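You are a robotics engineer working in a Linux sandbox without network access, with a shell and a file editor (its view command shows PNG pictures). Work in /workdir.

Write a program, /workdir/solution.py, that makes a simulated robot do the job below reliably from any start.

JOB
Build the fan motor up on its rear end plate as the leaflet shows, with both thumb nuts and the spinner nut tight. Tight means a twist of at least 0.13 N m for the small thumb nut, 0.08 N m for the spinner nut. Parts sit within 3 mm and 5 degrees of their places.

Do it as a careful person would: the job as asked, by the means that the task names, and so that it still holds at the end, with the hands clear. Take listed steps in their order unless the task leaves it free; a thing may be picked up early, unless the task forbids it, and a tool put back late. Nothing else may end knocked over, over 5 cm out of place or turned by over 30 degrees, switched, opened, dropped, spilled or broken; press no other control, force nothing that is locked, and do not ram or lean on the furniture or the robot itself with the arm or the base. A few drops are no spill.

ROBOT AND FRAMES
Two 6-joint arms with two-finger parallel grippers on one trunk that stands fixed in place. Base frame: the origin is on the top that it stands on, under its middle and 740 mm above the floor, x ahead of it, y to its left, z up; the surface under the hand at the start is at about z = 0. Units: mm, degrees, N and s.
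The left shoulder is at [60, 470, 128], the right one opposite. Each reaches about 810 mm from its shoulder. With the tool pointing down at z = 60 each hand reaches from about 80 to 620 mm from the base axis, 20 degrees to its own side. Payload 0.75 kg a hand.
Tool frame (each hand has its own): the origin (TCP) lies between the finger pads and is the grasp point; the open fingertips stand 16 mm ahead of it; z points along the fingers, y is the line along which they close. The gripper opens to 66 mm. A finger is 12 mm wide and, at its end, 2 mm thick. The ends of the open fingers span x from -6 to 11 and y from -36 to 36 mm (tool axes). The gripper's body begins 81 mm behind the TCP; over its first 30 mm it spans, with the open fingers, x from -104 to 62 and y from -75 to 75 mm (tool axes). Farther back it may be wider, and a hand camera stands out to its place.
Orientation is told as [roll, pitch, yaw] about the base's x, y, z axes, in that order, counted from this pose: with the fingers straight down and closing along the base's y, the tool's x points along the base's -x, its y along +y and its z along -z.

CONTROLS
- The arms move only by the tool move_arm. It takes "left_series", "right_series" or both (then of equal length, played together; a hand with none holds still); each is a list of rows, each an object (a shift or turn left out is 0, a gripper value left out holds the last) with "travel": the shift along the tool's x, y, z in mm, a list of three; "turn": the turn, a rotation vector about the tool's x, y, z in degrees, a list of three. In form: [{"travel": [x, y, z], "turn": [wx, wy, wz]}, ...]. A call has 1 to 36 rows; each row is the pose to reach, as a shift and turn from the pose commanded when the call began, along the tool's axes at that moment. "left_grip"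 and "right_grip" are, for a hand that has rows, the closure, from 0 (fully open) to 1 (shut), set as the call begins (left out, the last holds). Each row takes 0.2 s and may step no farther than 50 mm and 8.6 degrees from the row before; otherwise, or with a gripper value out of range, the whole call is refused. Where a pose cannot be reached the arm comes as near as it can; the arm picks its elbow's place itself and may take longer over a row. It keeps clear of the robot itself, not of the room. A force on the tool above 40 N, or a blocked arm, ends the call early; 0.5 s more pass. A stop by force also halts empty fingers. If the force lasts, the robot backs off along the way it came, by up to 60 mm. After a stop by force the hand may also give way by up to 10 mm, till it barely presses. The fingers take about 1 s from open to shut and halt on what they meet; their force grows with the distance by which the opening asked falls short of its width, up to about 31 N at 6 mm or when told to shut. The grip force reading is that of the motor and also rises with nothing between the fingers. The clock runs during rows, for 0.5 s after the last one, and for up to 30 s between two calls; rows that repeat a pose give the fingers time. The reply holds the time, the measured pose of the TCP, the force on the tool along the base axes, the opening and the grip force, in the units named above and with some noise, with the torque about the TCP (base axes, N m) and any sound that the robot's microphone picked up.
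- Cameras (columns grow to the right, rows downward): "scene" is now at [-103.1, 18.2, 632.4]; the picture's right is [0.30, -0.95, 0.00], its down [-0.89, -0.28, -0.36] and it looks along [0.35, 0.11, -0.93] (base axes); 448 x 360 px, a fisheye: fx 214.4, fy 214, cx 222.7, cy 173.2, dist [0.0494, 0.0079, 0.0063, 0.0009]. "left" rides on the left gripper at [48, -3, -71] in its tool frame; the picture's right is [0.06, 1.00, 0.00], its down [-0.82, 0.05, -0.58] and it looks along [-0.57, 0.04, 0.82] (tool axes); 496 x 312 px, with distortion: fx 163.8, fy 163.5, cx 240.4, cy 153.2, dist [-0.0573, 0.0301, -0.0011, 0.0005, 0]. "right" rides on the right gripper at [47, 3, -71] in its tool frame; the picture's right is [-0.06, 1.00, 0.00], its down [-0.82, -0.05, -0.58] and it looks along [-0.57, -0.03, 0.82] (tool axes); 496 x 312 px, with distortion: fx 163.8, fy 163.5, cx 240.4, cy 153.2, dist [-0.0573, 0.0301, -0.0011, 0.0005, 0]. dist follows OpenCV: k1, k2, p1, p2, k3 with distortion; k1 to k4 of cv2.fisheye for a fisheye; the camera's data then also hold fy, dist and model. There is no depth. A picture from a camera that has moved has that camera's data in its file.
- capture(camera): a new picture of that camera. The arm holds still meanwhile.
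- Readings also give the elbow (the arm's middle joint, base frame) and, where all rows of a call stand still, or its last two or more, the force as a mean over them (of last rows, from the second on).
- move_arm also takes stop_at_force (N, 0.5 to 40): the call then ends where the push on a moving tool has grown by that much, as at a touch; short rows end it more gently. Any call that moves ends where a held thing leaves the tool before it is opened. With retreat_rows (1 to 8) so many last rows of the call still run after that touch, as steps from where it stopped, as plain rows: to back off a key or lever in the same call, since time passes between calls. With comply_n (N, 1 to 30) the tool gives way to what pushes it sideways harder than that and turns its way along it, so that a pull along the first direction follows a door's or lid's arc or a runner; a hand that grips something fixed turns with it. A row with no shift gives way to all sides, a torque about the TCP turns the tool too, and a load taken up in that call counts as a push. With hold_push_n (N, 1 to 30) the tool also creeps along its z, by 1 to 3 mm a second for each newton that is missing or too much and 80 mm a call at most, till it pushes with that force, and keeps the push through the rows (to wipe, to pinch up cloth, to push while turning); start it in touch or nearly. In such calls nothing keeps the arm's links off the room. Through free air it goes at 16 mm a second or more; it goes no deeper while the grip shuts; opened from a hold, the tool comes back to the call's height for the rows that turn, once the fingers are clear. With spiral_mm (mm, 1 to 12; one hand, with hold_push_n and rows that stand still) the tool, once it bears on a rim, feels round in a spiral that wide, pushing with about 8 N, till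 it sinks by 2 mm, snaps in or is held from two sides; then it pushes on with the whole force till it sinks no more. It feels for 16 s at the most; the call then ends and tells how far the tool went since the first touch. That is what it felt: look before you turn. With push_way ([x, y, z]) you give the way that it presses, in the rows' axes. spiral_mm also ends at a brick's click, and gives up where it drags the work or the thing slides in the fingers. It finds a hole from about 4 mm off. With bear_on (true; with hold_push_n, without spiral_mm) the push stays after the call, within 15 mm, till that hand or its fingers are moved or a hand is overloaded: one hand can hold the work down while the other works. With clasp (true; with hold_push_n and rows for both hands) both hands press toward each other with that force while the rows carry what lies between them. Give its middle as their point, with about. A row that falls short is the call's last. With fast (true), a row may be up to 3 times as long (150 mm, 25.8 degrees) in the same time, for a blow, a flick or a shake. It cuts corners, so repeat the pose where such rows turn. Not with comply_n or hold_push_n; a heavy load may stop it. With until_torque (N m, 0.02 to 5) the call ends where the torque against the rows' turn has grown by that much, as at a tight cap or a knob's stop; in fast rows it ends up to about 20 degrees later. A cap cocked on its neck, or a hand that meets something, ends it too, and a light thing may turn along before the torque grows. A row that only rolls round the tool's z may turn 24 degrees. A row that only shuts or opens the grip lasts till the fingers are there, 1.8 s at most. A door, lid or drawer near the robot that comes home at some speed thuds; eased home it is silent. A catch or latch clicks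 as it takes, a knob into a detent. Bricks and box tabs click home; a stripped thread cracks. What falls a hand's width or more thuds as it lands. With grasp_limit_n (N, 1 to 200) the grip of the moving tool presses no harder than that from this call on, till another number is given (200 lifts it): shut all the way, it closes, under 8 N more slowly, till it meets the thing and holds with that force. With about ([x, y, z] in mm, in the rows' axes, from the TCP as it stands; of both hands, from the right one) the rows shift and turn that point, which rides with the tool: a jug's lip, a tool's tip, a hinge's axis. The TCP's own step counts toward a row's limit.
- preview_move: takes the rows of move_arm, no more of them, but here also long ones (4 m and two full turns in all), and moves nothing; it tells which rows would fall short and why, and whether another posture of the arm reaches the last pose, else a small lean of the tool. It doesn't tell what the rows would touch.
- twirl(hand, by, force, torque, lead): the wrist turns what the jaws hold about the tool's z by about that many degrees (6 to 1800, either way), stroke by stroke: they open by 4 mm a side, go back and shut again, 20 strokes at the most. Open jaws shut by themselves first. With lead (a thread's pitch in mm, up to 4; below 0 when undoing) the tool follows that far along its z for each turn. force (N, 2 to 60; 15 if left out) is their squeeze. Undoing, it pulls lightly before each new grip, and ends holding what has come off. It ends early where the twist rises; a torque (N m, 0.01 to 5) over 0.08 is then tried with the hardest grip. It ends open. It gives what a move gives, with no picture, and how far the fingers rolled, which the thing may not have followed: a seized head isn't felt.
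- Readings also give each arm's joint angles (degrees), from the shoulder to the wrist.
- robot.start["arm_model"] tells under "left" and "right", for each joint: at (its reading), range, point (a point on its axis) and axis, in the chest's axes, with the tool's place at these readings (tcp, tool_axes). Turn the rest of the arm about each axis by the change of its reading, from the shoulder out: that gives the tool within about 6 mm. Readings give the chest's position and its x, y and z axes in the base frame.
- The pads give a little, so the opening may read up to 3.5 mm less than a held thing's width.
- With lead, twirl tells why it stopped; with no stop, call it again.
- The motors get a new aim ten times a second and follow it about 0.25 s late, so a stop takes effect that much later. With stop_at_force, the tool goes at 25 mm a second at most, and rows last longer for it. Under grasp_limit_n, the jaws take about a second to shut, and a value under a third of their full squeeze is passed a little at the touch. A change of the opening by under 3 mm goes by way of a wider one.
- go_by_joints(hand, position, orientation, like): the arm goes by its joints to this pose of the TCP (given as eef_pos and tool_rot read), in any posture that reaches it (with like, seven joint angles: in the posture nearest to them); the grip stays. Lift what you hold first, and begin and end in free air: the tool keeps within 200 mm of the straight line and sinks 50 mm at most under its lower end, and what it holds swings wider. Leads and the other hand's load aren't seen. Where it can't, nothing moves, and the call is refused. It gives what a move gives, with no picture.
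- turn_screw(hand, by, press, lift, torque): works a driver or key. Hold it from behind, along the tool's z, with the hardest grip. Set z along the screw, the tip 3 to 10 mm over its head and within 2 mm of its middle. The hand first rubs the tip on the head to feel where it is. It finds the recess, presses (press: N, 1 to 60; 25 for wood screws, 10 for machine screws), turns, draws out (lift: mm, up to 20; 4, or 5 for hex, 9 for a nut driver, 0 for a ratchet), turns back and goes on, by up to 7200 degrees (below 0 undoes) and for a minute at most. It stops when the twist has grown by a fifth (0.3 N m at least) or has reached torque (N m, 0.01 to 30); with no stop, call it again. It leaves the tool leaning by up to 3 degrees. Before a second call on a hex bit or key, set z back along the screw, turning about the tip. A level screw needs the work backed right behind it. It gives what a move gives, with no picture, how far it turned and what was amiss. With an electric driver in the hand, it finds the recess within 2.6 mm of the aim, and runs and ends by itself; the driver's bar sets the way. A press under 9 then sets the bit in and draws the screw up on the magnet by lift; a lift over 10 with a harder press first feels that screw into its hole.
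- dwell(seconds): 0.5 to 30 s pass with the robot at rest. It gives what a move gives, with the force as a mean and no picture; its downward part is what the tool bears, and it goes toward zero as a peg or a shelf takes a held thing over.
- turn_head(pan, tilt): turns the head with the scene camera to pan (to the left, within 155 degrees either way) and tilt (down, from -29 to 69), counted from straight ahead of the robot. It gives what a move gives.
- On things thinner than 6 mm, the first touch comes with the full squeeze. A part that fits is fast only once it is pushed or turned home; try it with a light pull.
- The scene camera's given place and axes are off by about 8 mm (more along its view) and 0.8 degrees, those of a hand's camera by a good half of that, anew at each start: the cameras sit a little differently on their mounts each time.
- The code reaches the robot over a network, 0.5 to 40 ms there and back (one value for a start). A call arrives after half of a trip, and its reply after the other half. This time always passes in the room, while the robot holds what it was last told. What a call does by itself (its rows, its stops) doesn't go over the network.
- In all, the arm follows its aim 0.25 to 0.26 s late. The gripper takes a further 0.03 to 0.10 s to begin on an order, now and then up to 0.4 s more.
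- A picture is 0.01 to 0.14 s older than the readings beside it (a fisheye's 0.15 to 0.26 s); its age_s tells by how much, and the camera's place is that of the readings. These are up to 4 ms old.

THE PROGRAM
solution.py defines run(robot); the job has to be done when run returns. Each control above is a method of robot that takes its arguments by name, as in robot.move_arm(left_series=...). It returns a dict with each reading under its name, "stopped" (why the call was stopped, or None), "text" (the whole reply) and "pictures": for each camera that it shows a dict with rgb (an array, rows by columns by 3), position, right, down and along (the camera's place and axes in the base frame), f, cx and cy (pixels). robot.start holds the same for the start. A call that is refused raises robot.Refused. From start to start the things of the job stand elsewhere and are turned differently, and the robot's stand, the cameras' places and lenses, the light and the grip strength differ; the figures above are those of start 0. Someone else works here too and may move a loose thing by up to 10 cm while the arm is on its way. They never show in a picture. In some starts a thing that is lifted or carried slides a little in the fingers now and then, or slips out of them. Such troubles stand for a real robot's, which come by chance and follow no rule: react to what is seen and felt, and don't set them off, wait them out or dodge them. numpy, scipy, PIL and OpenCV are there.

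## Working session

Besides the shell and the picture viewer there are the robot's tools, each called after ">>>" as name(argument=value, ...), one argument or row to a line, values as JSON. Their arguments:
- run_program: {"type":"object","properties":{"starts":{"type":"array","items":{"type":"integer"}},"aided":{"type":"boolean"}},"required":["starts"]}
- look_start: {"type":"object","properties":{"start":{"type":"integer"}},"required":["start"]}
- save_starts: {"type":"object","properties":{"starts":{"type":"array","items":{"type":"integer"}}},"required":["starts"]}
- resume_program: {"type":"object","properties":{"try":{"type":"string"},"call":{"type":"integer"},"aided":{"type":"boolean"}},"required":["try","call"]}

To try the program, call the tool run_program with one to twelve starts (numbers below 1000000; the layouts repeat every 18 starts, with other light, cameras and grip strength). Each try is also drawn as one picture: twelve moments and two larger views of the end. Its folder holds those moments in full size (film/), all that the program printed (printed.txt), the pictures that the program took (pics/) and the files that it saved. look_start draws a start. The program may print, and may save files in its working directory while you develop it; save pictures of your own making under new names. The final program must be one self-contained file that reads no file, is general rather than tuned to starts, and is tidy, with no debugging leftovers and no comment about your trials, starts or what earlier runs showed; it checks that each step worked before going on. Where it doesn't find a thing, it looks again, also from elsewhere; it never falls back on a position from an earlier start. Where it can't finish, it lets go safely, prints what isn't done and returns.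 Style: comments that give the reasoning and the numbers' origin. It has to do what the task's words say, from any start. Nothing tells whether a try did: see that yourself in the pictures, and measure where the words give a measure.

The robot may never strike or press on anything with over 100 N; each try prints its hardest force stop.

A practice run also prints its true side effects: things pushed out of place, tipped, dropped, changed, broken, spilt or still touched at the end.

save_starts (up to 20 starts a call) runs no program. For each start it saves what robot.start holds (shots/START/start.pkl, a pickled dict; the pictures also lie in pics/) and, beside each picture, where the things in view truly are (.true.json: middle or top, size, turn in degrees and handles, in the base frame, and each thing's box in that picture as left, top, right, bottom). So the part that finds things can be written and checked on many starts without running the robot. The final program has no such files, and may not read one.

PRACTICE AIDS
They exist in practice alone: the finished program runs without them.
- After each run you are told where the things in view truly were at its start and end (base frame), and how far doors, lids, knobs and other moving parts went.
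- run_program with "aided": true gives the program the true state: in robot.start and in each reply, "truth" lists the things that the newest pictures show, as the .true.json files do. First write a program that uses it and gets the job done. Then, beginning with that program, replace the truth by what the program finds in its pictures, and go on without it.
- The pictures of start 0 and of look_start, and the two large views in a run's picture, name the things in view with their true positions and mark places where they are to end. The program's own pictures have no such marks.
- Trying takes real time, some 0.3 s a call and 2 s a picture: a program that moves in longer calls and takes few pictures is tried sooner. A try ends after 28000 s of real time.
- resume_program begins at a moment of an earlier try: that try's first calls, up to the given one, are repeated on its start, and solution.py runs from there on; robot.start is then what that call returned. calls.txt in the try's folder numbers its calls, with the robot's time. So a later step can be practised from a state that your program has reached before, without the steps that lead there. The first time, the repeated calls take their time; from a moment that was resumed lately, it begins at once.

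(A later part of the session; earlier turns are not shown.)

>>> run_program(
  starts=[0,2,10,12,3,5],
  aided=true,
)

```text
start 0: the program ran to its end; ended at 887 s after 702 calls; force stops 0; side effects: none; picture: runs/027_start0/film.png
truly, at the start (base frame, mm): motor bearing middle [121.0, 87.0, 21.0], turned -92.0 degrees; motor bearing middle [123.0, 141.0, 21.0], turned -92.0 degrees; stud sleeve middle [184.0, 20.0, 8.0], turned 19.0 degrees; stud sleeve middle [172.0, 82.0, 8.0], turned 125.0 degrees; stud sleeve middle [158.0, -55.0, 8.0], turned -5.0 degrees; stud sleeve middle [267.0, 443.0, 8.0], turned -149.0 degrees; wound stator middle [425.0, 357.0, 18.0], turned 90.0 degrees; motor rotor middle [343.0, -190.0, 64.0], turned 70.0 degrees; shaft spacer middle [216.0, 44.0, 7.0], turned -60.0 degrees; front end plate middle [374.0, 105.0, 9.0], turned -38.0 degrees; fibre washer middle [365.0, 280.0, 18.0], turned -69.0 degrees; fibre washer middle [331.0, 267.0, 18.0], turned -69.0 degrees; drive collar middle [437.0, 11.0, 5.0], turned 72.0 degrees; fan impeller middle [413.0, -85.0, 11.0], turned -91.0 degrees; small thumb nut middle [241.0, 223.0, 7.0], turned -146.0 degrees; small thumb nut middle [366.0, 22.0, 7.0], turned -139.0 degrees
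truly, at the end (base frame, mm): stud sleeve middle [333.0, 57.0, 38.0], turned 154.0 degrees; stud sleeve middle [333.0, 57.0, 74.0], turned 24.0 degrees; wound stator middle [310.0, 80.0, 56.0], turned 90.0 degrees; motor rotor middle [310.0, 80.0, 85.0], turned 100.0 degrees; shaft spacer middle [310.0, 79.0, 73.0], turned -15.0 degrees; front end plate middle [310.0, 80.0, 87.0], turned 90.0 degrees; fan impeller middle [417.0, -88.0, 11.0], turned -91.0 degrees; small thumb nut middle [171.0, 10.0, 7.0], turned 161.0 degrees; spinner nut middle [197.0, -98.0, 12.0], turned -109.0 degrees; wide wedge middle [261.0, -334.0, 26.0], turned -90.0 degrees; wide wedge middle [297.0, -334.0, 26.0], turned -90.0 degrees; wide wedge middle [333.0, -334.0, 26.0], turned -90.0 degrees; wide wedge middle [261.0, -296.0, 26.0], turned -90.0 degrees; wide wedge middle [297.0, -296.0, 26.0], turned -90.0 degrees; wide wedge middle [369.0, -334.0, 26.0], turned -90.0 degrees; wide wedge middle [333.0, -296.0, 26.0], turned -90.0 degrees
Trying again, as there is no free spot for the impeller.
Trying again, as there is no free spot for the impeller.
Trying again, as there is no free spot for the impeller.
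Trying again, as there is no free spot for the impeller.
Trying again, as there is no free spot for the impeller.
Trying again, as there is no free spot for the impeller.
Stopped, as the impeller could not be fitted. Not done: impeller, spinner nut

start 2: the program ran to its end; ended at 1219 s after 960 calls; force stops 6, the hardest at 56 N; side effects: none; picture: runs/027_start2/film.png
truly, at the start (base frame, mm): motor bearing middle [253.0, 178.0, 21.0], turned -109.0 degrees; motor bearing middle [270.0, 229.0, 21.0], turned -109.0 degrees; stud sleeve middle [168.0, 139.0, 8.0], turned 88.0 degrees; stud sleeve middle [264.0, 60.0, 8.0], turned 42.0 degrees; stud sleeve middle [404.0, 75.0, 8.0], turned 46.0 degrees; wound stator middle [389.0, 3.0, 18.0], turned 64.0 degrees; motor rotor middle [127.0, 54.0, 64.0], turned 7.0 degrees; shaft spacer middle [325.0, 301.0, 7.0], turned -128.0 degrees; front end plate middle [224.0, 333.0, 5.0], turned 76.0 degrees; fibre washer middle [406.0, 241.0, 18.0], turned -92.0 degrees; fibre washer middle [370.0, 242.0, 18.0], turned -92.0 degrees; drive collar middle [449.0, -250.0, 5.0], turned -14.0 degrees; fan impeller middle [415.0, -138.0, 11.0], turned -92.0 degrees; small thumb nut middle [389.0, -281.0, 7.0], turned 118.0 degrees; spinner nut middle [255.0, 15.0, 12.0], turned -70.0 degrees; rotor block middle [275.0, -95.0, 13.0], turned -90.0 degrees
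truly, at the end (base frame, mm): stud sleeve middle [287.0, 53.0, 74.0], turned -126.0 degrees; stud sleeve middle [333.0, 7.0, 74.0], turned 118.0 degrees; stud sleeve middle [333.0, 7.0, 38.0], turned 54.0 degrees; stud sleeve middle [287.0, 53.0, 38.0], turned 46.0 degrees; wound stator middle [310.0, 30.0, 56.0], turned -90.0 degrees; motor rotor middle [182.0, 169.0, 34.0], turned 178.0 degrees; shaft spacer middle [182.0, 179.0, 28.0], turned -5.0 degrees; front end plate middle [182.0, 168.0, 34.0], turned 117.0 degrees; fibre washer middle [406.0, 241.0, 18.0], turned -92.0 degrees; drive collar middle [181.0, 152.0, 43.0], turned -124.0 degrees; fan impeller middle [181.0, 135.0, 53.0], turned -140.0 degrees; spinner nut middle [180.0, 106.0, 69.0], turned 49.0 degrees; wide wedge middle [261.0, -384.0, 26.0], turned -90.0 degrees; wide wedge middle [297.0, -384.0, 26.0], turned -90.0 degrees; wide wedge middle [261.0, -346.0, 26.0], turned -90.0 degrees; wide wedge middle [297.0, -346.0, 26.0], turned -90.0 degrees
Trying again, as the spinner nut would not go into its place.
Trying again, as stopped in row 26 (left hand): the force on the tool passed its limit at 52 N (the readings are from after the stop); the commanded pose is now the measured one.
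Trying again, as stopped in row 9 (left hand): the force on the tool passed its limit at 48 N (the readings are from after the stop); the commanded pose is now the measured one.
Trying again, as stopped in row 12 (left hand): the force on the tool passed its limit at 45 N (the readings are from after the stop); the commanded pose is now the measured one.
Trying again, as stopped in row 13 (left hand): the force on the tool passed its limit at 56 N (the readings are from after the stop); the commanded pose is now the measured one.
Trying again, as stopped in row 13 (left hand): the force on the tool passed its limit at 40 N (the readings are from after the stop); the commanded pose is now the measured one.
Stopped, as the spinner nut could not be fitted. Not done: spinner nut

start 10: the program ran to its end; ended at 1633 s after 1216 calls; force stops 0; side effects: none; picture: runs/027_start10/film.png
truly, at the start (base frame, mm): motor bearing middle [272.0, 215.0, 21.0], turned -90.0 degrees; motor bearing middle [271.0, 269.0, 21.0], turned -90.0 degrees; stud sleeve middle [389.0, 40.0, 8.0], turned -24.0 degrees; stud sleeve middle [439.0, 97.0, 8.0], turned -8.0 degrees; stud sleeve middle [261.0, 17.0, 8.0], turned 79.0 degrees; wound stator middle [62.0, 206.0, 18.0], turned 86.0 degrees; motor rotor middle [183.0, 80.0, 64.0], turned 33.0 degrees; shaft spacer middle [445.0, 62.0, 7.0], turned -43.0 degrees; front end plate middle [359.0, 293.0, 22.0], turned 78.0 degrees; drive collar middle [387.0, 128.0, 5.0], turned 84.0 degrees; fan impeller middle [395.0, -72.0, 11.0], turned -84.0 degrees; small thumb nut middle [218.0, -64.0, 7.0], turned 164.0 degrees; small thumb nut middle [292.0, -244.0, 7.0], turned -12.0 degrees; spinner nut middle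 [146.0, -97.0, 12.0], turned 180.0 degrees; wide wedge middle [297.0, -334.0, 26.0], turned -90.0 degrees; wide wedge middle [333.0, -334.0, 26.0], turned -90.0 degrees
truly, at the end (base frame, mm): stud sleeve middle [287.0, 103.0, 38.0], turned -9.0 degrees; stud sleeve middle [287.0, 103.0, 74.0], turned 27.0 degrees; stud sleeve middle [333.0, 57.0, 74.0], turned -7.0 degrees; stud sleeve middle [333.0, 57.0, 38.0], turned -174.0 degrees; wound stator middle [310.0, 80.0, 56.0], turned 90.0 degrees; motor rotor middle [207.0, 103.0, 31.0], turned 111.0 degrees; front end plate middle [204.0, 106.0, 32.0], turned 45.0 degrees; fibre washer middle [347.0, 333.0, 18.0], turned -73.0 degrees; drive collar middle [188.0, 122.0, 45.0], turned 45.0 degrees; fan impeller middle [176.0, 134.0, 54.0], turned 39.0 degrees; small thumb nut middle [218.0, -64.0, 7.0], turned 164.0 degrees; small thumb nut middle [292.0, -244.0, 7.0], turned -12.0 degrees; spinner nut middle [161.0, 148.0, 64.0], turned 80.0 degrees; wide wedge middle [261.0, -334.0, 26.0], turned -90.0 degrees; wide wedge middle [297.0, -334.0, 26.0], turned -90.0 degrees; wide wedge middle [333.0, -334.0, 26.0], turned -90.0 degrees
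Trying again, as stopped in row 11 (left hand): the held thing left the tool; the commanded pose is now the measured one.
Trying again, as the sleeve has slipped out of the fingers.
Trying again, as a front end plate was not where it had been.
Trying again, as the spinner nut would not go into its place.
Trying again, as stopped in row 26 (left hand): the held thing left the tool; the commanded pose is now the measured one.
Trying again, as the spinner nut has slipped out of the fingers.
Trying again, as no spinner nut is to be seen.
Trying again, as no spinner nut is to be seen.
Trying again, as dev time limit.
Stopped, as the spinner nut could not be fitted. Not done: spinner nut

start 12: the program ran to its end; ended at 1591 s after 1191 calls; force stops 0; side effects: none; picture: runs/027_start12/film.png
truly, at the start (base frame, mm): stud sleeve middle [209.0, 440.0, 8.0], turned 118.0 degrees; stud sleeve middle [354.0, 116.0, 8.0], turned 58.0 degrees; wound stator middle [105.0, 328.0, 18.0], turned -76.0 degrees; motor rotor middle [40.0, -122.0, 64.0], turned -164.0 degrees; front end plate middle [282.0, 309.0, 5.0], turned -166.0 degrees; fibre washer middle [384.0, 278.0, 18.0], turned -80.0 degrees; fibre washer middle [348.0, 272.0, 18.0], turned -80.0 degrees; fan impeller middle [250.0, -165.0, 11.0], turned 109.0 degrees; small thumb nut middle [300.0, -37.0, 7.0], turned 95.0 degrees; spinner nut middle [239.0, 171.0, 12.0], turned -17.0 degrees; stator leaflet middle [509.0, -490.0, 133.0], turned -90.0 degrees; parts rest middle [375.0, 226.0, 9.0], turned -80.0 degrees; wide wedge middle [211.0, -334.0, 26.0], turned -90.0 degrees; wide wedge block middle [265.0, -315.0, 9.0], turned -90.0 degrees; wide wedge middle [211.0, -296.0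, 26.0], turned -90.0 degrees; bearing rest middle [85.0, 186.0, 9.0], turned -114.0 degrees
truly, at the end (base frame, mm): stud sleeve middle [283.0, 57.0, 74.0], turned 57.0 degrees; stud sleeve middle [237.0, 103.0, 74.0], turned 142.0 degrees; stud sleeve middle [283.0, 57.0, 38.0], turned 103.0 degrees; stud sleeve middle [237.0, 103.0, 38.0], turned -108.0 degrees; wound stator middle [260.0, 80.0, 56.0], turned -90.0 degrees; motor rotor middle [284.0, 200.0, 31.0], turned -170.0 degrees; front end plate middle [284.0, 204.0, 32.0], turned -177.0 degrees; fibre washer middle [384.0, 278.0, 18.0], turned -80.0 degrees; fan impeller middle [286.0, 244.0, 54.0], turned 149.0 degrees; small thumb nut middle [159.0, 165.0, 7.0], turned 58.0 degrees; small thumb nut middle [300.0, -37.0, 7.0], turned 95.0 degrees; spinner nut middle [286.0, 264.0, 64.0], turned 57.0 degrees; wide wedge middle [247.0, -334.0, 26.0], turned -90.0 degrees; wide wedge middle [283.0, -334.0, 26.0], turned -90.0 degrees; wide wedge middle [319.0, -334.0, 26.0], turned -90.0 degrees; wide wedge middle [247.0, -296.0, 26.0], turned -90.0 degrees
Trying again, as the spinner nut would not go into its place.
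Trying again, as stopped in row 7 (left hand): the held thing left the tool; the commanded pose is now the measured one.
Trying again, as the spinner nut has slipped out of the fingers.
Trying again, as no spinner nut is to be seen.
Trying again, as no spinner nut is to be seen.
Trying again, as dev time limit.
Stopped, as the spinner nut could not be fitted. Not done: spinner nut

start 3: the program ran to its end; ended at 1027 s after 802 calls; force stops 2, the hardest at 50 N; side effects: none; picture: runs/027_start3/film.png
truly, at the start (base frame, mm): motor bearing middle [279.0, 294.0, 21.0], turned -83.0 degrees; motor bearing middle [273.0, 347.0, 21.0], turned -83.0 degrees; stud sleeve middle [345.0, 324.0, 8.0], turned -4.0 degrees; stud sleeve middle [160.0, 104.0, 8.0], turned -137.0 degrees; stud sleeve middle [199.0, 96.0, 8.0], turned 70.0 degrees; wound stator middle [72.0, 290.0, 18.0], turned -102.0 degrees; motor rotor middle [232.0, 188.0, 64.0], turned 148.0 degrees; shaft spacer middle [358.0, 97.0, 7.0], turned -143.0 degrees; front end plate middle [221.0, 481.0, 5.0], turned -143.0 degrees; fan impeller middle [382.0, 9.0, 11.0], turned -92.0 degrees; small thumb nut middle [384.0, -94.0, 7.0], turned -49.0 degrees; small thumb nut middle [248.0, -23.0, 7.0], turned 155.0 degrees; spinner nut middle [176.0, -14.0, 12.0], turned 102.0 degrees; bearing rest middle [276.0, 321.0, 9.0], turned -83.0 degrees; stator leaflet middle [559.0, -390.0, 133.0], turned -90.0 degrees; parts rest middle [428.0, 302.0, 9.0], turned -79.0 degrees
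truly, at the end (base frame, mm): stud sleeve middle [333.0, 157.0, 38.0], turned 113.0 degrees; wound stator middle [310.0, 180.0, 56.0], turned -90.0 degrees; motor rotor middle [337.0, 95.0, 37.0], turned 29.0 degrees; front end plate middle [338.0, 94.0, 37.0], turned 2.0 degrees; drive collar middle [353.0, 75.0, 48.0], turned 57.0 degrees; fan impeller middle [362.0, 64.0, 55.0], turned 137.0 degrees; small thumb nut middle [384.0, -94.0, 7.0], turned -49.0 degrees; small thumb nut middle [248.0, -23.0, 7.0], turned 155.0 degrees; spinner nut middle [378.0, 43.0, 66.0], turned 175.0 degrees; narrow wedge middle [297.0, -546.0, 26.0], turned -90.0 degrees; bearing rest middle [276.0, 321.0, 9.0], turned -83.0 degrees; wide wedge middle [261.0, -234.0, 26.0], turned -90.0 degrees; wide wedge middle [297.0, -234.0, 26.0], turned -90.0 degrees; wide wedge middle [333.0, -234.0, 26.0], turned -90.0 degrees; wide wedge middle [261.0, -196.0, 26.0], turned -90.0 degrees; wide wedge middle [297.0, -196.0, 26.0], turned -90.0 degrees
Trying again, as a sleeve was not where it had been.
Trying again, as stopped in row 8 (left hand): the held thing left the tool; the commanded pose is now the measured one.
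Trying again, as the front end plate has slipped out of the fingers.
Trying again, as the spinner nut would not go into its place.
Trying again, as stopped in row 23 (left hand): the force on the tool passed its limit at 50 N (the readings are from after the stop); the commanded pose is now the measured one.
Trying again, as the left hand fell short of its pose.
Trying again, as stopped in row 12 (left hand): the force on the tool passed its limit at 50 N (the readings are from after the stop); the commanded pose is now the measured one.
Trying again, as the left hand fell short of its pose.
Trying again, as the left hand fell short of its pose.
Stopped, as the spinner nut could not be fitted. Not done: spinner nut

start 5: the program ran to its end; ended at 1218 s after 915 calls; force stops 6, the hardest at 56 N; side effects: fm impeller is still touched; fm spinner is still touched; picture: runs/027_start5/film.png
truly, at the start (base frame, mm): motor bearing middle [158.0, 189.0, 21.0], turned -111.0 degrees; motor bearing middle [177.0, 240.0, 21.0], turned -111.0 degrees; stud sleeve middle [390.0, 35.0, 8.0], turned 16.0 degrees; stud sleeve middle [172.0, -26.0, 8.0], turned -29.0 degrees; stud sleeve middle [243.0, 25.0, 8.0], turned 130.0 degrees; stud sleeve middle [387.0, 355.0, 8.0], turned 159.0 degrees; wound stator middle [110.0, 33.0, 18.0], turned 173.0 degrees; motor rotor middle [252.0, 134.0, 64.0], turned -23.0 degrees; front end plate middle [328.0, 351.0, 5.0], turned -88.0 degrees; drive collar middle [147.0, -114.0, 5.0], turned -8.0 degrees; fan impeller middle [403.0, -111.0, 11.0], turned 177.0 degrees; small thumb nut middle [433.0, 48.0, 7.0], turned 11.0 degrees; small thumb nut middle [306.0, 163.0, 7.0], turned 36.0 degrees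; spinner nut middle [272.0, -124.0, 12.0], turned -130.0 degrees; rotor block middle [275.0, -45.0, 13.0], turned -90.0 degrees; parts rest middle [410.0, 220.0, 9.0], turned -90.0 degrees
truly, at the end (base frame, mm): stud sleeve middle [333.0, 57.0, 74.0], turned 1.0 degrees; stud sleeve middle [333.0, 57.0, 38.0], turned 160.0 degrees; wound stator middle [310.0, 80.0, 56.0], turned 90.0 degrees; motor rotor middle [247.0, 355.0, 201.0], turned -86.0 degrees; front end plate middle [247.0, 356.0, 201.0], turned 83.0 degrees; fibre washer middle [428.0, 270.0, 18.0], turned -90.0 degrees; fan impeller middle [248.0, 395.0, 222.0], turned 173.0 degrees; spinner nut middle [249.0, 419.0, 234.0], turned -42.0 degrees; wide wedge middle [261.0, -334.0, 26.0], turned -90.0 degrees; wide wedge middle [297.0, -334.0, 26.0], turned -90.0 degrees; wide wedge middle [261.0, -296.0, 26.0], turned -90.0 degrees; wide wedge middle [297.0, -296.0, 26.0], turned -90.0 degrees; wide wedge middle [333.0, -296.0, 26.0], turned -90.0 degrees; wide wedge block middle [315.0, -315.0, 9.0], turned -90.0 degrees; narrow wedge middle [297.0, -646.0, 26.0], turned -90.0 degrees; bearing rest middle [167.0, 215.0, 9.0], turned -111.0 degrees
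Trying again, as a sleeve was not where it had been.
Trying again, as the spinner nut would not go into its place.
Trying again, as stopped in row 21 (left hand): the force on the tool passed its limit at 46 N (the readings are from after the stop); the commanded pose is now the measured one.
Trying again, as stopped in row 12 (left hand): the force on the tool passed its limit at 51 N (the readings are from after the stop); the commanded pose is now the measured one.
Trying again, as stopped in row 12 (left hand): the force on the tool passed its limit at 56 N (the readings are from after the stop); the commanded pose is now the measured one.
Trying again, as stopped in row 12 (left hand): the force on the tool passed its limit at 47 N (the readings are from after the stop); the commanded pose is now the measured one.
Trying again, as stopped in row 12 (left hand): the force on the tool passed its limit at 40 N (the readings are from after the stop); the commanded pose is now the measured one.
Stopped, as the spinner nut could not be fitted. Not done: spinner nut
```

```bash
cd /workdir; cat src/m_build.py
```

```text
# ------------------------------------------------------------------ building

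TURNS = 6           # from where a thread takes to the nut's seat


@dataclass
class Screwing:
    """How a kind of nut is turned."""
    yaw: float      # the hand's at the start of a stroke, against the rear plate
    sweep: float    # of one stroke
    tips: float     # the fingertips above the nut's seat
    tight: float    # the job's twist (N m)
    aim: float      # that, with a margin for the readings' noise


# At a stud the fingers meet the shaft beyond 30 degrees either way; on the shaft the wrist's range is the limit.
SCREWING = {NUT: Screwing(WORK_YAW + 30, 60, 8, 0.13, 0.20), SPINNER: Screwing(90, 288, 3.5, 0.08, 0.15)}


def next_aim(misses, catch):
    """Where a part is the most likely to go onto its post, given the places where it did not (mm off the aim)."""
    steps = np.arange(-4, 4.1, 0.25)
    grid = np.array([(x, y) for x in steps for y in steps])

    def goes_on(places):
        return 1 / (1 + np.exp((np.linalg.norm(places[:, None] - grid, axis=2) - catch) / 0.3))

    # The aim is off by some 0.85 mm as a rule, and now and then by 2 mm.
    chance = sum(weight * np.exp(-(grid**2).sum(1) / (2 * spread**2)) for weight, spread in [(1, 0.85), (0.05, 2)])
    chance *= np.prod(1 - 0.85 * goes_on(np.reshape(misses, (-1, 2))), axis=0)
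    return grid[np.argmax(goes_on(grid) @ chance)]


class Assembly(Handling):
    """Puts the parts on the rear end plate, one by one."""

    def __init__(self, robot):
        super().__init__(robot)
        self.done = []
        self.brought = False        # whether the part of the present step may be on the motor
        self.bias = np.zeros(3)     # from where the posts are reckoned to be to where the hand's camera sees them

    def mounting_axes(self, step):
        """The hand's axes with which a part can be put in its place: a list of choices for each way to hold it."""
        if step.kind.square:
            choices = [(0, 180), (-90, 90)]
        elif step.thread:
            choices = [[SCREWING[step.kind].yaw]]
        else:
            choices = [WORK_YAW + np.array([0, -12, 12])]
        return [[self.bench.built[0].axes @ tool_axes(yaw) for yaw in yaws] for yaws in choices]

    def mounting_room(self, step, axes, things):
        tip = self.bench.place_of(step).at(z=step.kind.grip)
        if not self.left.reaches(tip, axes):
            return -np.inf
        return min([40.0] + [clearance(tip, axes, FULL_OPENING, thing.cloud()) for thing in things])

    def make_room(self, step):
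        """Moves away the parts that would hinder a step, or that it would put out of the fingers' reach."""
        bench = self.bench
        for thing in list(bench.loose):
            # A front plate that does not lie flat on the table may hide other parts, or pin them down.
            if thing.kind is PLATE and (thing.tilt() > 1 or thing.position[2] > 4):
                self.shift(thing)
                self.survey(thing.position)
        place = bench.place_of(step)
        for thing in list(bench.loose):
            if thing.kind is not step.kind and np.linalg.norm((thing.position - place.position)[:2]) < 150:
                hinders = any(-np.inf < max(self.mounting_room(step, axes, [thing]) for axes in choices) < 5
                              for choices in self.mounting_axes(step))
                if not hinders and step.kind.large:
                    now, then = self.best_grasp(thing), self.best_grasp(thing, [place])
                    hinders = now is not None and now.room > 0 and (then is None or then.room < min(now.room - 1, 4)
                                                                    or now.direct > then.direct)
                if hinders:
                    note("in the way", thing)  #dev
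                    self.shift(thing)

    def fetch(self, kind):
        """Gets a part into the left hand, gripped from straight above."""
        thing = self.part(kind)
        for _ in range(3):
            grasp = self.best_grasp(thing)
            if grasp is None or grasp.direct:
                return self.pick(thing, grasp)
            thing = self.shift(thing)
        raise Trouble(f"the {kind.name} cannot be gripped from above")

    def line_up(self, step, axes):
        """Brings the held part over its post, and measures both. Returns the hand's axes that set the part straight."""
        arm, fixture = self.left, self.bench.built[0]
        self.travel(arm, *arm.pose_for(fixture.at(*step.at, step.entries[0] + 14) + self.bias, axes))
        view = self.examine(arm)
        if step.entries[0] >= STUD_TOP:
            post = Thing(POST, fixture.at(*step.at, SHAFT_TOP if step.at == CENTRE else STUD_TOP) + self.bias)
            others = [thing for thing in self.bench.built if thing.kind is not ROTOR] + [arm.carried()]
            # One picture tells well where an upright post is sideways, but not how far away it is.
            seen, share = fit(post, [view], [0, 0.9, 0, 0, 0, 0], others, arm.axes, (2.5, 2, 1.5, 1, 1))
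            self.bias += 0.8 * (seen.position - post.position) * (share > 0.5)
            note("post", (seen.position - post.position) @ arm.axes, share, self.bias)  #dev
        if step.kind.square:
            return fixture.axes @ about_z(180 * round((arm.carried().yaw() - fixture.yaw()) / 180)) @ arm.held.axes.T
        if step.kind is ROTOR:
            return Rotation.align_vectors(UP, axes @ arm.held.axes[:, 2])[0].as_matrix() @ axes
        return axes

    def insert(self, step, axes):
        """Lowers the held part into its place, or, if it is a nut, starts its thread.

        Where it catches on the way, it is lifted a little and tried somewhat aside."""
        arm, fixture, misses = self.left, self.bench.built[0], []
        entries = [fixture.at(z=entry)[2] for entry in step.entries]
        # Fingertips that reach below a part's foot land first.
        rest = fixture.at(z=step.seat + step.thread + max(0, -step.kind.grip))[2]
        for tries in (4, 8, 12):
            axes, height = self.line_up(step, axes), entries[0]
            place, self.brought = (fixture.at(*step.at) + self.bias)[:2], True
            while len(misses) < tries:
                off = arm.settle(*arm.pose_for(np.r_[place + next_aim(misses, step.catch), height + 3], axes))
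                note("over", off, next_aim(misses, step.catch))  #dev
                ahead = [entry for entry in entries if entry < height - 15]
                height = self.lower(arm, ahead[0] + 8 if ahead else rest - 4)
                aside = arm.carried().position[:2] - place
                note("low", height - rest, aside, arm.look() and "")  #dev
                if ahead and height < ahead[0] + 11:
                    height = ahead[0]
                    continue
                # Heights are known to about 1 mm.
                if height < rest + min(2.3 + 0.2 * len(misses), step.slack):
                    if not step.thread:
                        return
                    arm.roll(60)
                    if arm.tug():
                        return
                    height = entries[0]
                misses.append(aside)
        raise Trouble(f"the {step.kind.name} would not go into its place")

    def mount(self, step):
        """Puts the held part on the motor and lets it go."""
        arm, bench = self.left, self.bench
        choices = [axes for each in self.mounting_axes(step) for axes in each
                   if not step.kind.square or abs((bench.built[0].axes.T @ axes @ arm.held.axes.T)[0, 0]) > 0.7]
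        self.insert(step, max(choices, key=lambda axes: min(self.mounting_room(step, axes, bench.loose), 8)))
        arm.relax()
        self.release(arm, 7 if step.thread else 11)

    # Screwing

    def block_impeller(self):
        """Puts the right hand's shut fingers between two blades, and returns the poses of their way back."""
        arm, impeller = self.right, self.bench.built[-1]
        gap = -75 + wrap(blade_gap(self.left.look(), impeller) + 75, 72)
        # Nearly level and with its camera up, the hand keeps below the left one and above the table.
        axes = about_z(np.clip(gap, -90, -55)) @ tool_axes(0, 70)
        tip = impeller.at(z=-3) + 46 * about_z(gap)[:, 0]
        way = [(np.array([330.0, -200, 200]), tool_axes(-80)), (tip - 50 * axes[:, 2], axes)]
        self.out.add(arm)
        arm.go(*way, opening=0, rest=2)
        note("blocker", gap, arm.look() and arm.q)  #dev
        arm.go((tip, axes), step=10, rest=2)
        note("blocked", arm.tip - tip, arm.look() and arm.reply["right_force"])  #dev
        return way[::-1]

    def regrip(self, step, axes):
        """Opens the fingers round a nut and turns them back, to the start of a stroke."""
        arm = self.left
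        tip = self.bench.place_of(step).at(z=SCREWING[step.kind].tips) + self.bias + axes @ OFF_AXIS
        arm.roll_to(axes, wait=2, opening=step.kind.width + 7)
        if arm.tip[2] > tip[2] + 15:
            arm.settle(tip + 22 * UP, axes, 1.2)
        if abs(arm.tip - tip).max() > 2.2:
            note("resettle", arm.tip - tip, quiet=True)  #dev
            arm.settle(tip, axes, 1.0, rise=5)

    def spin_down(self, step):
        """Turns a nut down its thread in quick strokes, to just short of its seat."""
        arm, how, width = self.left, SCREWING[step.kind], step.kind.width
        axes = self.mounting_axes(step)[0][0]
        for stroke in range(int((360 * TURNS - 60) / how.sweep)):
            self.regrip(step, axes)
            reading = arm.roll(how.sweep, pace=21, wait=2, opening=width - 8)
            note("stroke", stroke, reading, arm.opening, arm.tip - self.bench.place_of(step).position, stroke % 8 == 0 and arm.look() and "", quiet=True)  #dev
            if abs(arm.opening - width) > 3:
                raise Trouble(f"the {step.kind.name} is not between the fingers")

    def tighten(self, how):
        """Turns a nut in small steps till the twist is as aimed at, or the stroke is over. Returns the twist."""
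        arm = self.left
        # With open fingers the reading is the wrist's own friction.
        idle = [arm.roll(1.2) for _ in range(7)][1:]
        arm.rest(1, opening=0)
        twists = []
        while len(twists) < 4 or (np.mean(twists[-3:]) < how.aim and 3 * len(twists) < min(how.sweep, 130) - 10):
            twists.append(arm.roll(3) - np.mean(idle))
            if len(twists) % 3 == 1: arm.look()  #dev
        note("tighten", np.round(idle, 2), np.round(twists, 2), arm.opening, arm.reply["left_grip_force"], arm.look() and "")  #dev
        note("again", [arm.roll(0.01) for _ in range(4)])  #dev
        return np.mean(twists[-4:])

    def screw(self, step):
        """Turns a nut down its thread and makes it tight."""
        how, axes = SCREWING[step.kind], self.mounting_axes(step)[0][0]
        self.spin_down(step)
        for _ in range(4):
            self.regrip(step, axes)
            twist = self.tighten(how)
            if twist > how.tight:
                break
        self.regrip(step, axes)
        return twist

    def fasten(self, step):
        way_back = []
        try:
            if step.kind is SPINNER:
                way_back = self.block_impeller()
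            twist = self.screw(step)
            print(f"The {step.kind.name} took a twist of {twist:.2f} N m.")
        finally:
            self.left.rest(3, opening=step.kind.width + 7)
            if way_back:
                self.right.go(*way_back)
                self.park(self.right)

    # Checking

    def look_at(self, step):
        """A picture of a step's place from above, between the open fingers."""
        arm, fixture = self.left, self.bench.built[0]
        above = fixture.at(*step.at, max(115, step.entries[0] + 12 + step.kind.height * (step.kind is SPINNER)))
        if np.linalg.norm((arm.tip - above)[:2]) < 8:
            arm.go((np.r_[arm.tip[:2], above[2]], arm.axes), step=20)
        else:
            self.travel(arm, above, self.mounting_axes(step)[0][0])
        arm.rest(3, opening=FULL_OPENING)
        return arm.look()

    def is_on(self, step, view):
        bench, place = self.bench, self.bench.place_of(step)
        seen, score = search(place, [view], 2.5, others=bench.built, heights=np.arange(0, step.thread + 1))
        seen, share = fit(seen, [view], [1, 1, 0.5, 1, 1, 1], bench.built)
        note("inspect", step.kind.name, seen.position - place.position, seen.tilt(), score, share, colour_misfit(seen, [view]))  #dev
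        # A bearing's rings look like those of what it sits on, so it has to score higher.
        return score > (0.58 if step.kind is BEARING else 0.43)

    def attempt(self, step):
        """One go at a step. After a trouble it goes on from where the part has got to."""
        if self.recover() or not self.brought or not self.is_on(step, self.look_at(step)):
            self.brought = False
            self.make_room(step)
            self.fetch(step.kind)
            self.mount(step)
        if step.thread:
            self.fasten(step)
        if not self.is_on(step, self.look_at(step)):
            self.unsure = self.bench.built[0].position
            raise Trouble(f"the {step.kind.name} is not in its place")
        self.bench.built.append(self.bench.place_of(step))
        self.bench.wanted.remove(step.kind)

    def build(self):
        self.first_survey()
        for step in STEPS:
            note("STEP", step.kind.name)  #dev
            self.brought = False
            for _ in range(6):
                try:
                    self.attempt(step)
                    break
                except Trouble as trouble:
                    print(f"Trying again, as {trouble}.")
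                    note("TROUBLE", str(trouble), self.left.look() and "")  #dev
            else:
                raise Trouble(f"the {step.kind.name} could not be fitted")
            self.done.append(step)

    def leave(self):
        """Lets go of anything held, on a free spot if it can, and takes both hands away."""
        for arm in (self.left, self.right):
            with suppress(Trouble):
                if arm.held is not None:
                    self.set_down(arm)
            if arm.held is not None:
                arm.sink(0, 4.5)
                arm.relax()
                self.release(arm)
            if arm in self.out:
                self.park(arm)
```

```bash
cd /workdir; cat src/h_arm.py src/g_parts.py
```

```text
# ---------------------------------------------------------------------- arms

# Friction holds each joint back by about this much (degrees) on its way.
SLACK = np.array([0.27, 0.55, 0.45, 0.3, 0.12, 0.27])
STRAIGHTEST = 26.0          # the elbow's reading; at 11 degrees the arm is stretched out


class Trouble(Exception):
    """A step did not work."""


class Arm:
    """Moves one arm by the true pose of its fingertips, making up for friction and sag."""

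    def __init__(self, robot, side):
        self.robot, self.side, self.errors = robot, side, Errors(side)
        self.lead = np.zeros(6)         # how far each joint's command is ahead of the joint
        self.held = None                # the thing in the fingers, told in the frame of their tips
        self.read(robot.start)

    def read(self, reply):
        roll, pitch, yaw = reply[self.side + "_tool_rot"]
        self.q = inverse(self.side, np.array(reply[self.side + "_eef_pos"]), tool_axes(yaw, pitch, roll))
        position, self.axes = self.errors.tool(self.q)
        self.tip = position + self.axes @ TIP
        self.opening = reply[self.side + "_grip_width"]
        self.reply = reply
        return reply

    def joints(self, tip, axes):
        return self.errors.joints(tip - axes @ TIP, axes)

    def at_ease(self, q):
        """Whether the elbow is neither stretched out nor folded onto the arm's foot, and stays over the table.

        A wall may stand beside its left edge, so the left upper arm (300 mm) may lean 60 mm that way."""
        return STRAIGHTEST < q[2] < 146 and (self.side == "right" or np.prod(np.sin(np.radians(q[:2]))) > -0.2)

    def reaches(self, tip, axes):
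        """Whether the pose can be had at ease, with the wrist clear of its stops."""
        q = self.joints(tip, axes)
        return self.at_ease(q) and abs(q[3]) < 80 and 15 < q[4] < 122 and abs(q[5]) < 165

    def leaned(self, tip, axes):
        """These axes, leaning to or from the shoulder as far as it takes to be at ease at the point."""
        outward = (tip - shoulder(self.side)) * [1, 1, 0]
        hinge = np.cross(outward, UP) / np.linalg.norm(outward)
        choices = (turn(angle * hinge) @ axes for angle in sorted(range(-42, 43, 2), key=abs))
        return next((choice for choice in choices if self.at_ease(self.joints(tip, choice))), axes)

    def draw_in(self):
        """An arm that is stretched out cannot be steered along lines, so it is bent by its joints."""
        if self.q[2] < STRAIGHTEST:
            position, axes = forward(self.side, self.q)
            inward = (shoulder(self.side) - position) * [1, 1, 0]
            position = position + 80 * inward / np.linalg.norm(inward)
            like = np.insert(inverse(self.side, position, axes), 2, 0)
            self.read(self.robot.go_by_joints(hand=self.side, position=position.tolist(), like=like.tolist(),
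                                              orientation=list(self.reply[self.side + "_tool_rot"])))
            self.lead = np.zeros(6)

    def command(self, q, lead):
        """The commanded pose that leaves the joints at q; the shoulder and elbow sag by half a degree."""
        return forward(self.side, q + lead - np.array([0, 0.45, 0.45, 0, 0, 0]) * gravity(self.side, q))

    def rows(self, poses):
        start, start_axes = self.command(self.q, self.lead)
        rows = [np.zeros(6)]
        for position, axes in poses:
            row = np.r_[(position - start) @ start_axes, turn_between(start_axes, axes) @ start_axes]
            # A row may step 50 mm and 8.6 degrees at most.
            far = np.linalg.norm(row[:3] - rows[-1][:3]) / 49
            wide = np.linalg.norm(turn_between(turn(rows[-1][3:]), turn(row[3:]))) / 8.4
            rows += list(np.linspace(rows[-1], row, int(max(far, wide)) + 2)[1:])
        return [{"travel": row[:3].tolist(), "turn": row[3:].tolist()} for row in rows[1:]]

    def send(self, rows, opening=None, **options):
        options[self.side + "_series"] = rows
        if opening is not None:
            options[self.side + "_grip"] = float(np.clip(1 - opening / FULL_OPENING, 0, 1))
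        self.read(self.robot.move_arm(**options))
        if self.reply["stopped"]:
            self.lead = np.zeros(6)     # a stop sets the command to where the arm is
            raise Trouble(self.reply["stopped"])

    def follow(self, path, **options):
        """Goes through a list of joint angles, each joint's command leading by its friction."""
        # 26 rows turn by less than half a circle, so their rotation vectors do not flip.
        for first in range(0, len(path), 26):
            lead, start, last, poses = self.lead, self.q, self.q, []
            for q in path[first:first + 26]:
                lead, last = np.where(abs(q - last) > 0.03, np.sign(q - last) * SLACK, lead), q
                poses.append(self.command(q, lead))
            self.send(self.rows(poses), **options)
            # Where a joint stops is partly chance, so only half of its miss is put down to the command.
            blame = np.where(abs(last - start) > 0.3, 0.5, 0)
            self.lead = np.clip(lead - (1 - blame) * (self.q - last), -2 * SLACK, 2 * SLACK)

    def path(self, poses, step=35.0):
        """Joint angles along straight lines through the poses (tip, axes), a row apart."""
        path, tip, axes = [], self.tip, self.axes
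        for next_tip, next_axes in poses:
            turning = turn_between(axes, next_axes)
            if abs(turning[2]) > 60:
                # The wrist has stops, so a wide turn goes the way that its joint can.
                rolled = (self.joints(next_tip, next_axes) - self.joints(tip, axes))[5] * SIGN[self.side]
                if rolled * turning[2] < 0:
                    turning = turning * (1 - 360 / np.linalg.norm(turning))
            count = int(max(1, np.ceil(np.linalg.norm(next_tip - tip) / step), np.ceil(np.linalg.norm(turning) / 6.5)))
            for part in np.arange(1, count + 1) / count:
                point = tip + (next_tip - tip) * part
                path.append(self.joints(point, self.leaned(point, turn(turning * part) @ axes)))
            tip, axes = next_tip, next_axes
        return path

    def go(self, *poses, step=35.0, rest=1, **options):
        path = self.path(poses, step)
        self.follow(path + path[-1:] * rest, **options)
        if np.linalg.norm(self.tip - poses[-1][0]) > 15:
            self.lead = np.zeros(6)
            raise Trouble(f"the {self.side} hand fell short of its pose")

    def rest(self, rows=2, **options):
        self.send([{"travel": [0, 0, 0]}] * rows, **options)

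    def roll(self, angle, pace=23.5, wait=0, **options):
        """Turns the hand about its own axis, clockwise as seen from above, after waiting for some rows.

        Returns the torque against the turn, with the wrist's friction in it."""
        count, before = int(abs(angle) / pace) + 1, self.q
        steps = [0] * wait + [angle * i / count for i in range(1, count + 1)] + [angle]
        self.send([{"turn": [0, 0, float(step)]} for step in steps], **options)
        self.lead = np.r_[(self.lead + before - self.q)[:5], np.sign(self.q - before)[5] * SLACK[5]]
        return self.reply[self.side + "_moment"][2]

    def roll_to(self, axes, **options):
        self.roll(SIGN[self.side] * (self.q - self.joints(self.tip, axes))[5], **options)

    def borne(self):
        """The upward force on the hand. Sinking through free air it reads 1 to 4 N, which is friction."""
        return self.reply[self.side + "_force"][2]

    def settle(self, tip, axes, tolerance=0.7, tries=5, rise=7.0):
        """Comes down onto a pose. Joints that stick cannot be nudged, so a miss means a new approach."""
        goal = self.joints(tip, axes)
        above = self.joints(tip + rise * UP, axes)
        way = np.r_[1, 1, 1, 1, np.sign(goal - above)[4], 1]
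        # Joints that the descent does not move are backed off by enough to take up their slack.
        above = goal - way * np.maximum(way * (goal - above), [0.2, 0.4, 0.4, 0.6, 0.4, 0.8])
        for attempt in range(tries):
            poses = [self.command(above, -way * SLACK)] * 2
            poses += [self.command(goal + (above - goal) * left, way * SLACK) for left in (0.75, 0.5, 0.25, 0, 0)]
            self.send(self.rows(poses))
            off = self.tip - tip
            touches = off[2] > 2.5 and self.borne() > 6
            self.lead = way * SLACK - (self.q - goal) * (1 if touches else 0.5 if attempt else 0.3)
            if touches or (np.hypot(off[0], off[1]) < tolerance and abs(off[2]) < 2 * tolerance):
                break
        return off

    def strain(self, path, lead, **options):
        """Commands joint angles that the arm may be kept from. What it falls short by stays in the lead."""
        self.send(self.rows([self.command(q, lead) for q in path]), **options)
        self.lead = path[-1] + lead - self.q

    def relax(self, **options):
        """Takes the strain off: the command goes to where the arm is, and friction keeps the arm there."""
        self.strain([self.q], np.zeros(6), **options)

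    def sink(self, height, step):
        """Lowers the fingertips, step by step, to a height or till something stops them.

        The joints give by 1.2 mm for each newton, so what stops the hand is pressed with a few newtons only."""
        aim, axes, lead, extra = self.tip, self.axes, np.clip(self.lead, -SLACK, SLACK), 0
        while self.tip[2] > height + 1.5:
            before = self.tip[2]
            # Sideways the aim gives way to what guides the hand.
            aim = np.r_[(aim + self.tip)[:2] / 2, max(before - step, height - 1) - extra]
            goal = self.joints(aim, axes)
            change = goal - self.joints(aim + UP, axes)
            lead = np.where(abs(change) > 0.02, np.sign(change) * SLACK, lead)
            self.strain([goal], lead)
            note("sink", self.tip - aim, self.tip[2], self.reply[self.side + "_force"], quiet=True)  #dev
            if before - self.tip[2] < 1.0:
                # Joints that merely stick come loose with a little more push.
                if self.borne() > 6.5 or extra > 4:
                    break
                extra += 1.5

    def tug(self):
        """Pulls upward with about 6 N. Tells whether the hand is held back."""
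        self.relax()
        height, goal = self.tip[2], self.joints(self.tip + 7 * UP, self.axes)
        self.strain([goal] * 2, np.where(abs(goal - self.q) > 0.1, np.sign(goal - self.q) * SLACK, 0))
        risen = self.tip[2] - height
        note("tug", risen, self.reply[self.side + "_force"])  #dev
        self.relax()
        return risen < 3.5

    def carried(self):
        return self.held.out_of(self.tip, self.axes)

    def pose_for(self, foot, axes):
        """The hand's pose with these axes that puts the held thing's foot at a point."""
        return foot - axes @ self.held.position, axes

    def look(self):
        picture = self.robot.capture(camera=self.side)["pictures"][self.side]
        return View(picture, self.errors, self.q, self.opening)


# --------------------------------------------------------------------- parts

@dataclass(eq=False)
class Kind:
    """What the parts of one kind have in common. Sizes and colours are measured from pictures of them."""
    name: str
    shape: list             # solids, standing on z = 0
    rings: tuple            # a height, and the diameters of circles there that show from above
    paint: tuple            # diameter and height of a circle on which it has its colour
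    colour: tuple           # logarithms of red / green, blue / green and brightness, against the table's
    colour_spread: tuple
    width: float = 0.0      # where it is gripped
    grip: float = 0.0       # the fingertips above its foot
    feet: tuple = (0.0,)    # heights at which it may lie
    square: bool = False

    @property
    def height(self):
        return max(solid.top for solid in self.shape)

    @property
    def large(self):
        return self.height > 25 or self.width > 25


def ring(width, height, bore, rings=()):
    return [Prism(width, 0, height, holes=[(0, 0, bore)], rings=rings)]


CENTRE = (0.0, 0.0)
STUDS = [(22.75, -22.75), (-22.75, 22.75)]
VENTS = [(19.05, 19.05, 9.7), (-19.05, -19.05, 9.7)]
PLATE_LEVEL = 30.0          # the rear end plate's top above the table: the fixture's z = 0
STUD_TOP = 70.0
RAIL = 17.0                 # the wooden rests that bearings and washers lie on

FIXTURE = Kind("rear end plate",
               [Prism(58, -4, 0, corner=6.4, holes=VENTS + [(0, 0, 9.3)]), Prism(25.3, 0, 2.6, holes=[(0, 0, 21.2)]),
                Prism(73.4, -PLATE_LEVEL, -18.2, corner=4, length=111.7)]
               + [Prism(5, 0, STUD_TOP, at=stud) for stud in STUDS]
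               + [Prism(8, -18.2, -18.1, at=(x, y)) for x in (-28.9, 28.9) for y in (-49, 49)],
               (3, (24, 9.3)), (36, 0), (-0.1, 0.19, 0.42), (0.06, 0.07, 0.25), feet=(PLATE_LEVEL,))
BEARING = Kind("bearing", ring(22, 7, 8, rings=(17.6, 12.2)),
               (7, (22, 12.2)), (15, 7), (-0.08, 0.17, -0.25), (0.06, 0.07, 0.3), 22, 3.5, (RAIL, 0))
SLEEVE = Kind("sleeve", ring(11.9, 16, 6.4),
              (16, (11.9, 6.4)), (9, 14), (-0.09, 0.16, 0.23), (0.06, 0.07, 0.25), 12, 5)
STATOR = Kind("stator", [Prism(58, 8, 28, corner=6.6, holes=[(*stud, 8) for stud in STUDS] + [(0, 0, 32.3)]),
                         Prism(49, 28, 34.5, holes=[(0, 0, 34.4)]), Prism(49, 0, 8, holes=[(0, 0, 34.4)])],
              (33, (49, 34.4)), (42, 34), (0.38, -0.26, -0.36), (0.12, 0.12, 0.3), 58, 15, square=True)
ROTOR = Kind("rotor", [Prism(7, 0, 26), Prism(30, 26, 45), Prism(7, 45, 91.5), Prism(5.3, 91.5, 127)],
             (45, (30,)), (20, 45), (-0.09, 0.17, 0.1), (0.06, 0.07, 0.3), 7, 82)
SPACER = Kind("red spacer", ring(13.8, 12.5, 7.8),
              (13, (13.8, 7.8)), (10.5, 11), (0.7, 0.1, -0.33), (0.22, 0.1, 0.3), 14, 5)
PLATE = Kind("front end plate", [Prism(58, 0, 4, corner=6.4, holes=[(*stud, 6.2) for stud in STUDS] + VENTS + [(0, 0, 9.6)]),
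                                 Prism(25.4, 4, 7.3, holes=[(0, 0, 9.6)])],
             (7.3, (25.4, 9.6)), (36, 4), (-0.12, 0.18, 0.38), (0.06, 0.07, 0.25), 58, -0.3, (1.7, 8.7, 16.7), square=True)
WASHER = Kind("washer", ring(14.4, 2.3, 7),
              (3, (14.4, 7)), (10.7, 2), (0.0, 0.07, -0.5), (0.1, 0.1, 0.25), 14.5, -1.5, (RAIL, 0))
NUT = Kind("thumb nut", ring(16.5, 14, 6.5),
           (13, (16.5, 6.5)), (11.5, 13), (0.02, -0.4, 0.1), (0.12, 0.16, 0.4), 16.5, 6)
COLLAR = Kind("blue collar", ring(17.8, 8.3, 6.2),
              (9, (17.8, 6.2)), (12, 8), (-0.38, 0.59, -0.03), (0.14, 0.14, 0.3), 18, 1.8)
IMPELLER = Kind("impeller", ring(28, 21.5, 7.5) + [Blades(120, 0, 12)],
                (20, (28, 7.5)), (20, 21), (-0.75, 0.21, -0.04), (0.22, 0.1, 0.3), 28, 17)
SPINNER = Kind("spinner nut", [Prism(23.4, 0, 10), Dome(22.3, 10, 23.3)],
               (9, (23.4,)), (14, 18), (-0.05, 0.16, -0.86), (0.08, 0.08, 0.28), 23.5, 3.5)
POST = Kind("top of a stud or of the shaft", [Prism(5.5, -25, 0)], (), (), (), ())
KINDS = [FIXTURE, STATOR, IMPELLER, ROTOR, PLATE, SPINNER, BEARING, COLLAR, SPACER, NUT, WASHER, SLEEVE]


@dataclass(eq=False)
class Step:
    """One part's place on the rear end plate. Heights are those of its foot, and add up from the parts' sizes."""
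    kind: Kind
    at: tuple
    seat: float         # where it ends
    entries: tuple      # where, on its way down, it meets a post or a hole
    thread: float = 0.0     # how far above its seat it rests before it is screwed down
    slack: float = 4.0      # how far above its place it may be let go, if it will not go lower
    catch: float = 1.4      # from how far aside its chamfer and the post's guide it on


SHAFT_TOP = 118.5
STEPS = [Step(BEARING, CENTRE, 0, (3,)),
         *[Step(SLEEVE, stud, 0, (STUD_TOP,)) for stud in STUDS],
         Step(STATOR, CENTRE, 8, (STUD_TOP - 8,)),
         Step(ROTOR, CENTRE, -8.7, (19,)),
         Step(SPACER, CENTRE, 36.3, (SHAFT_TOP,)),
         Step(BEARING, CENTRE, 49, (SHAFT_TOP,)),
         *[Step(SLEEVE, stud, 36, (STUD_TOP,)) for stud in STUDS],
         Step(PLATE, CENTRE, 52, (SHAFT_TOP + 2, STUD_TOP), slack=3),
         *[Step(WASHER, stud, 56.8, (STUD_TOP + 1,), catch=0.9) for stud in STUDS],
         *[Step(NUT, stud, 59, (STUD_TOP,), 6.3) for stud in STUDS],
         Step(COLLAR, CENTRE, 79.5, (SHAFT_TOP,)),
         Step(IMPELLER, CENTRE, 88.7, (SHAFT_TOP,)),
         Step(SPINNER, CENTRE, 111, (SHAFT_TOP,), 6.0)]
```

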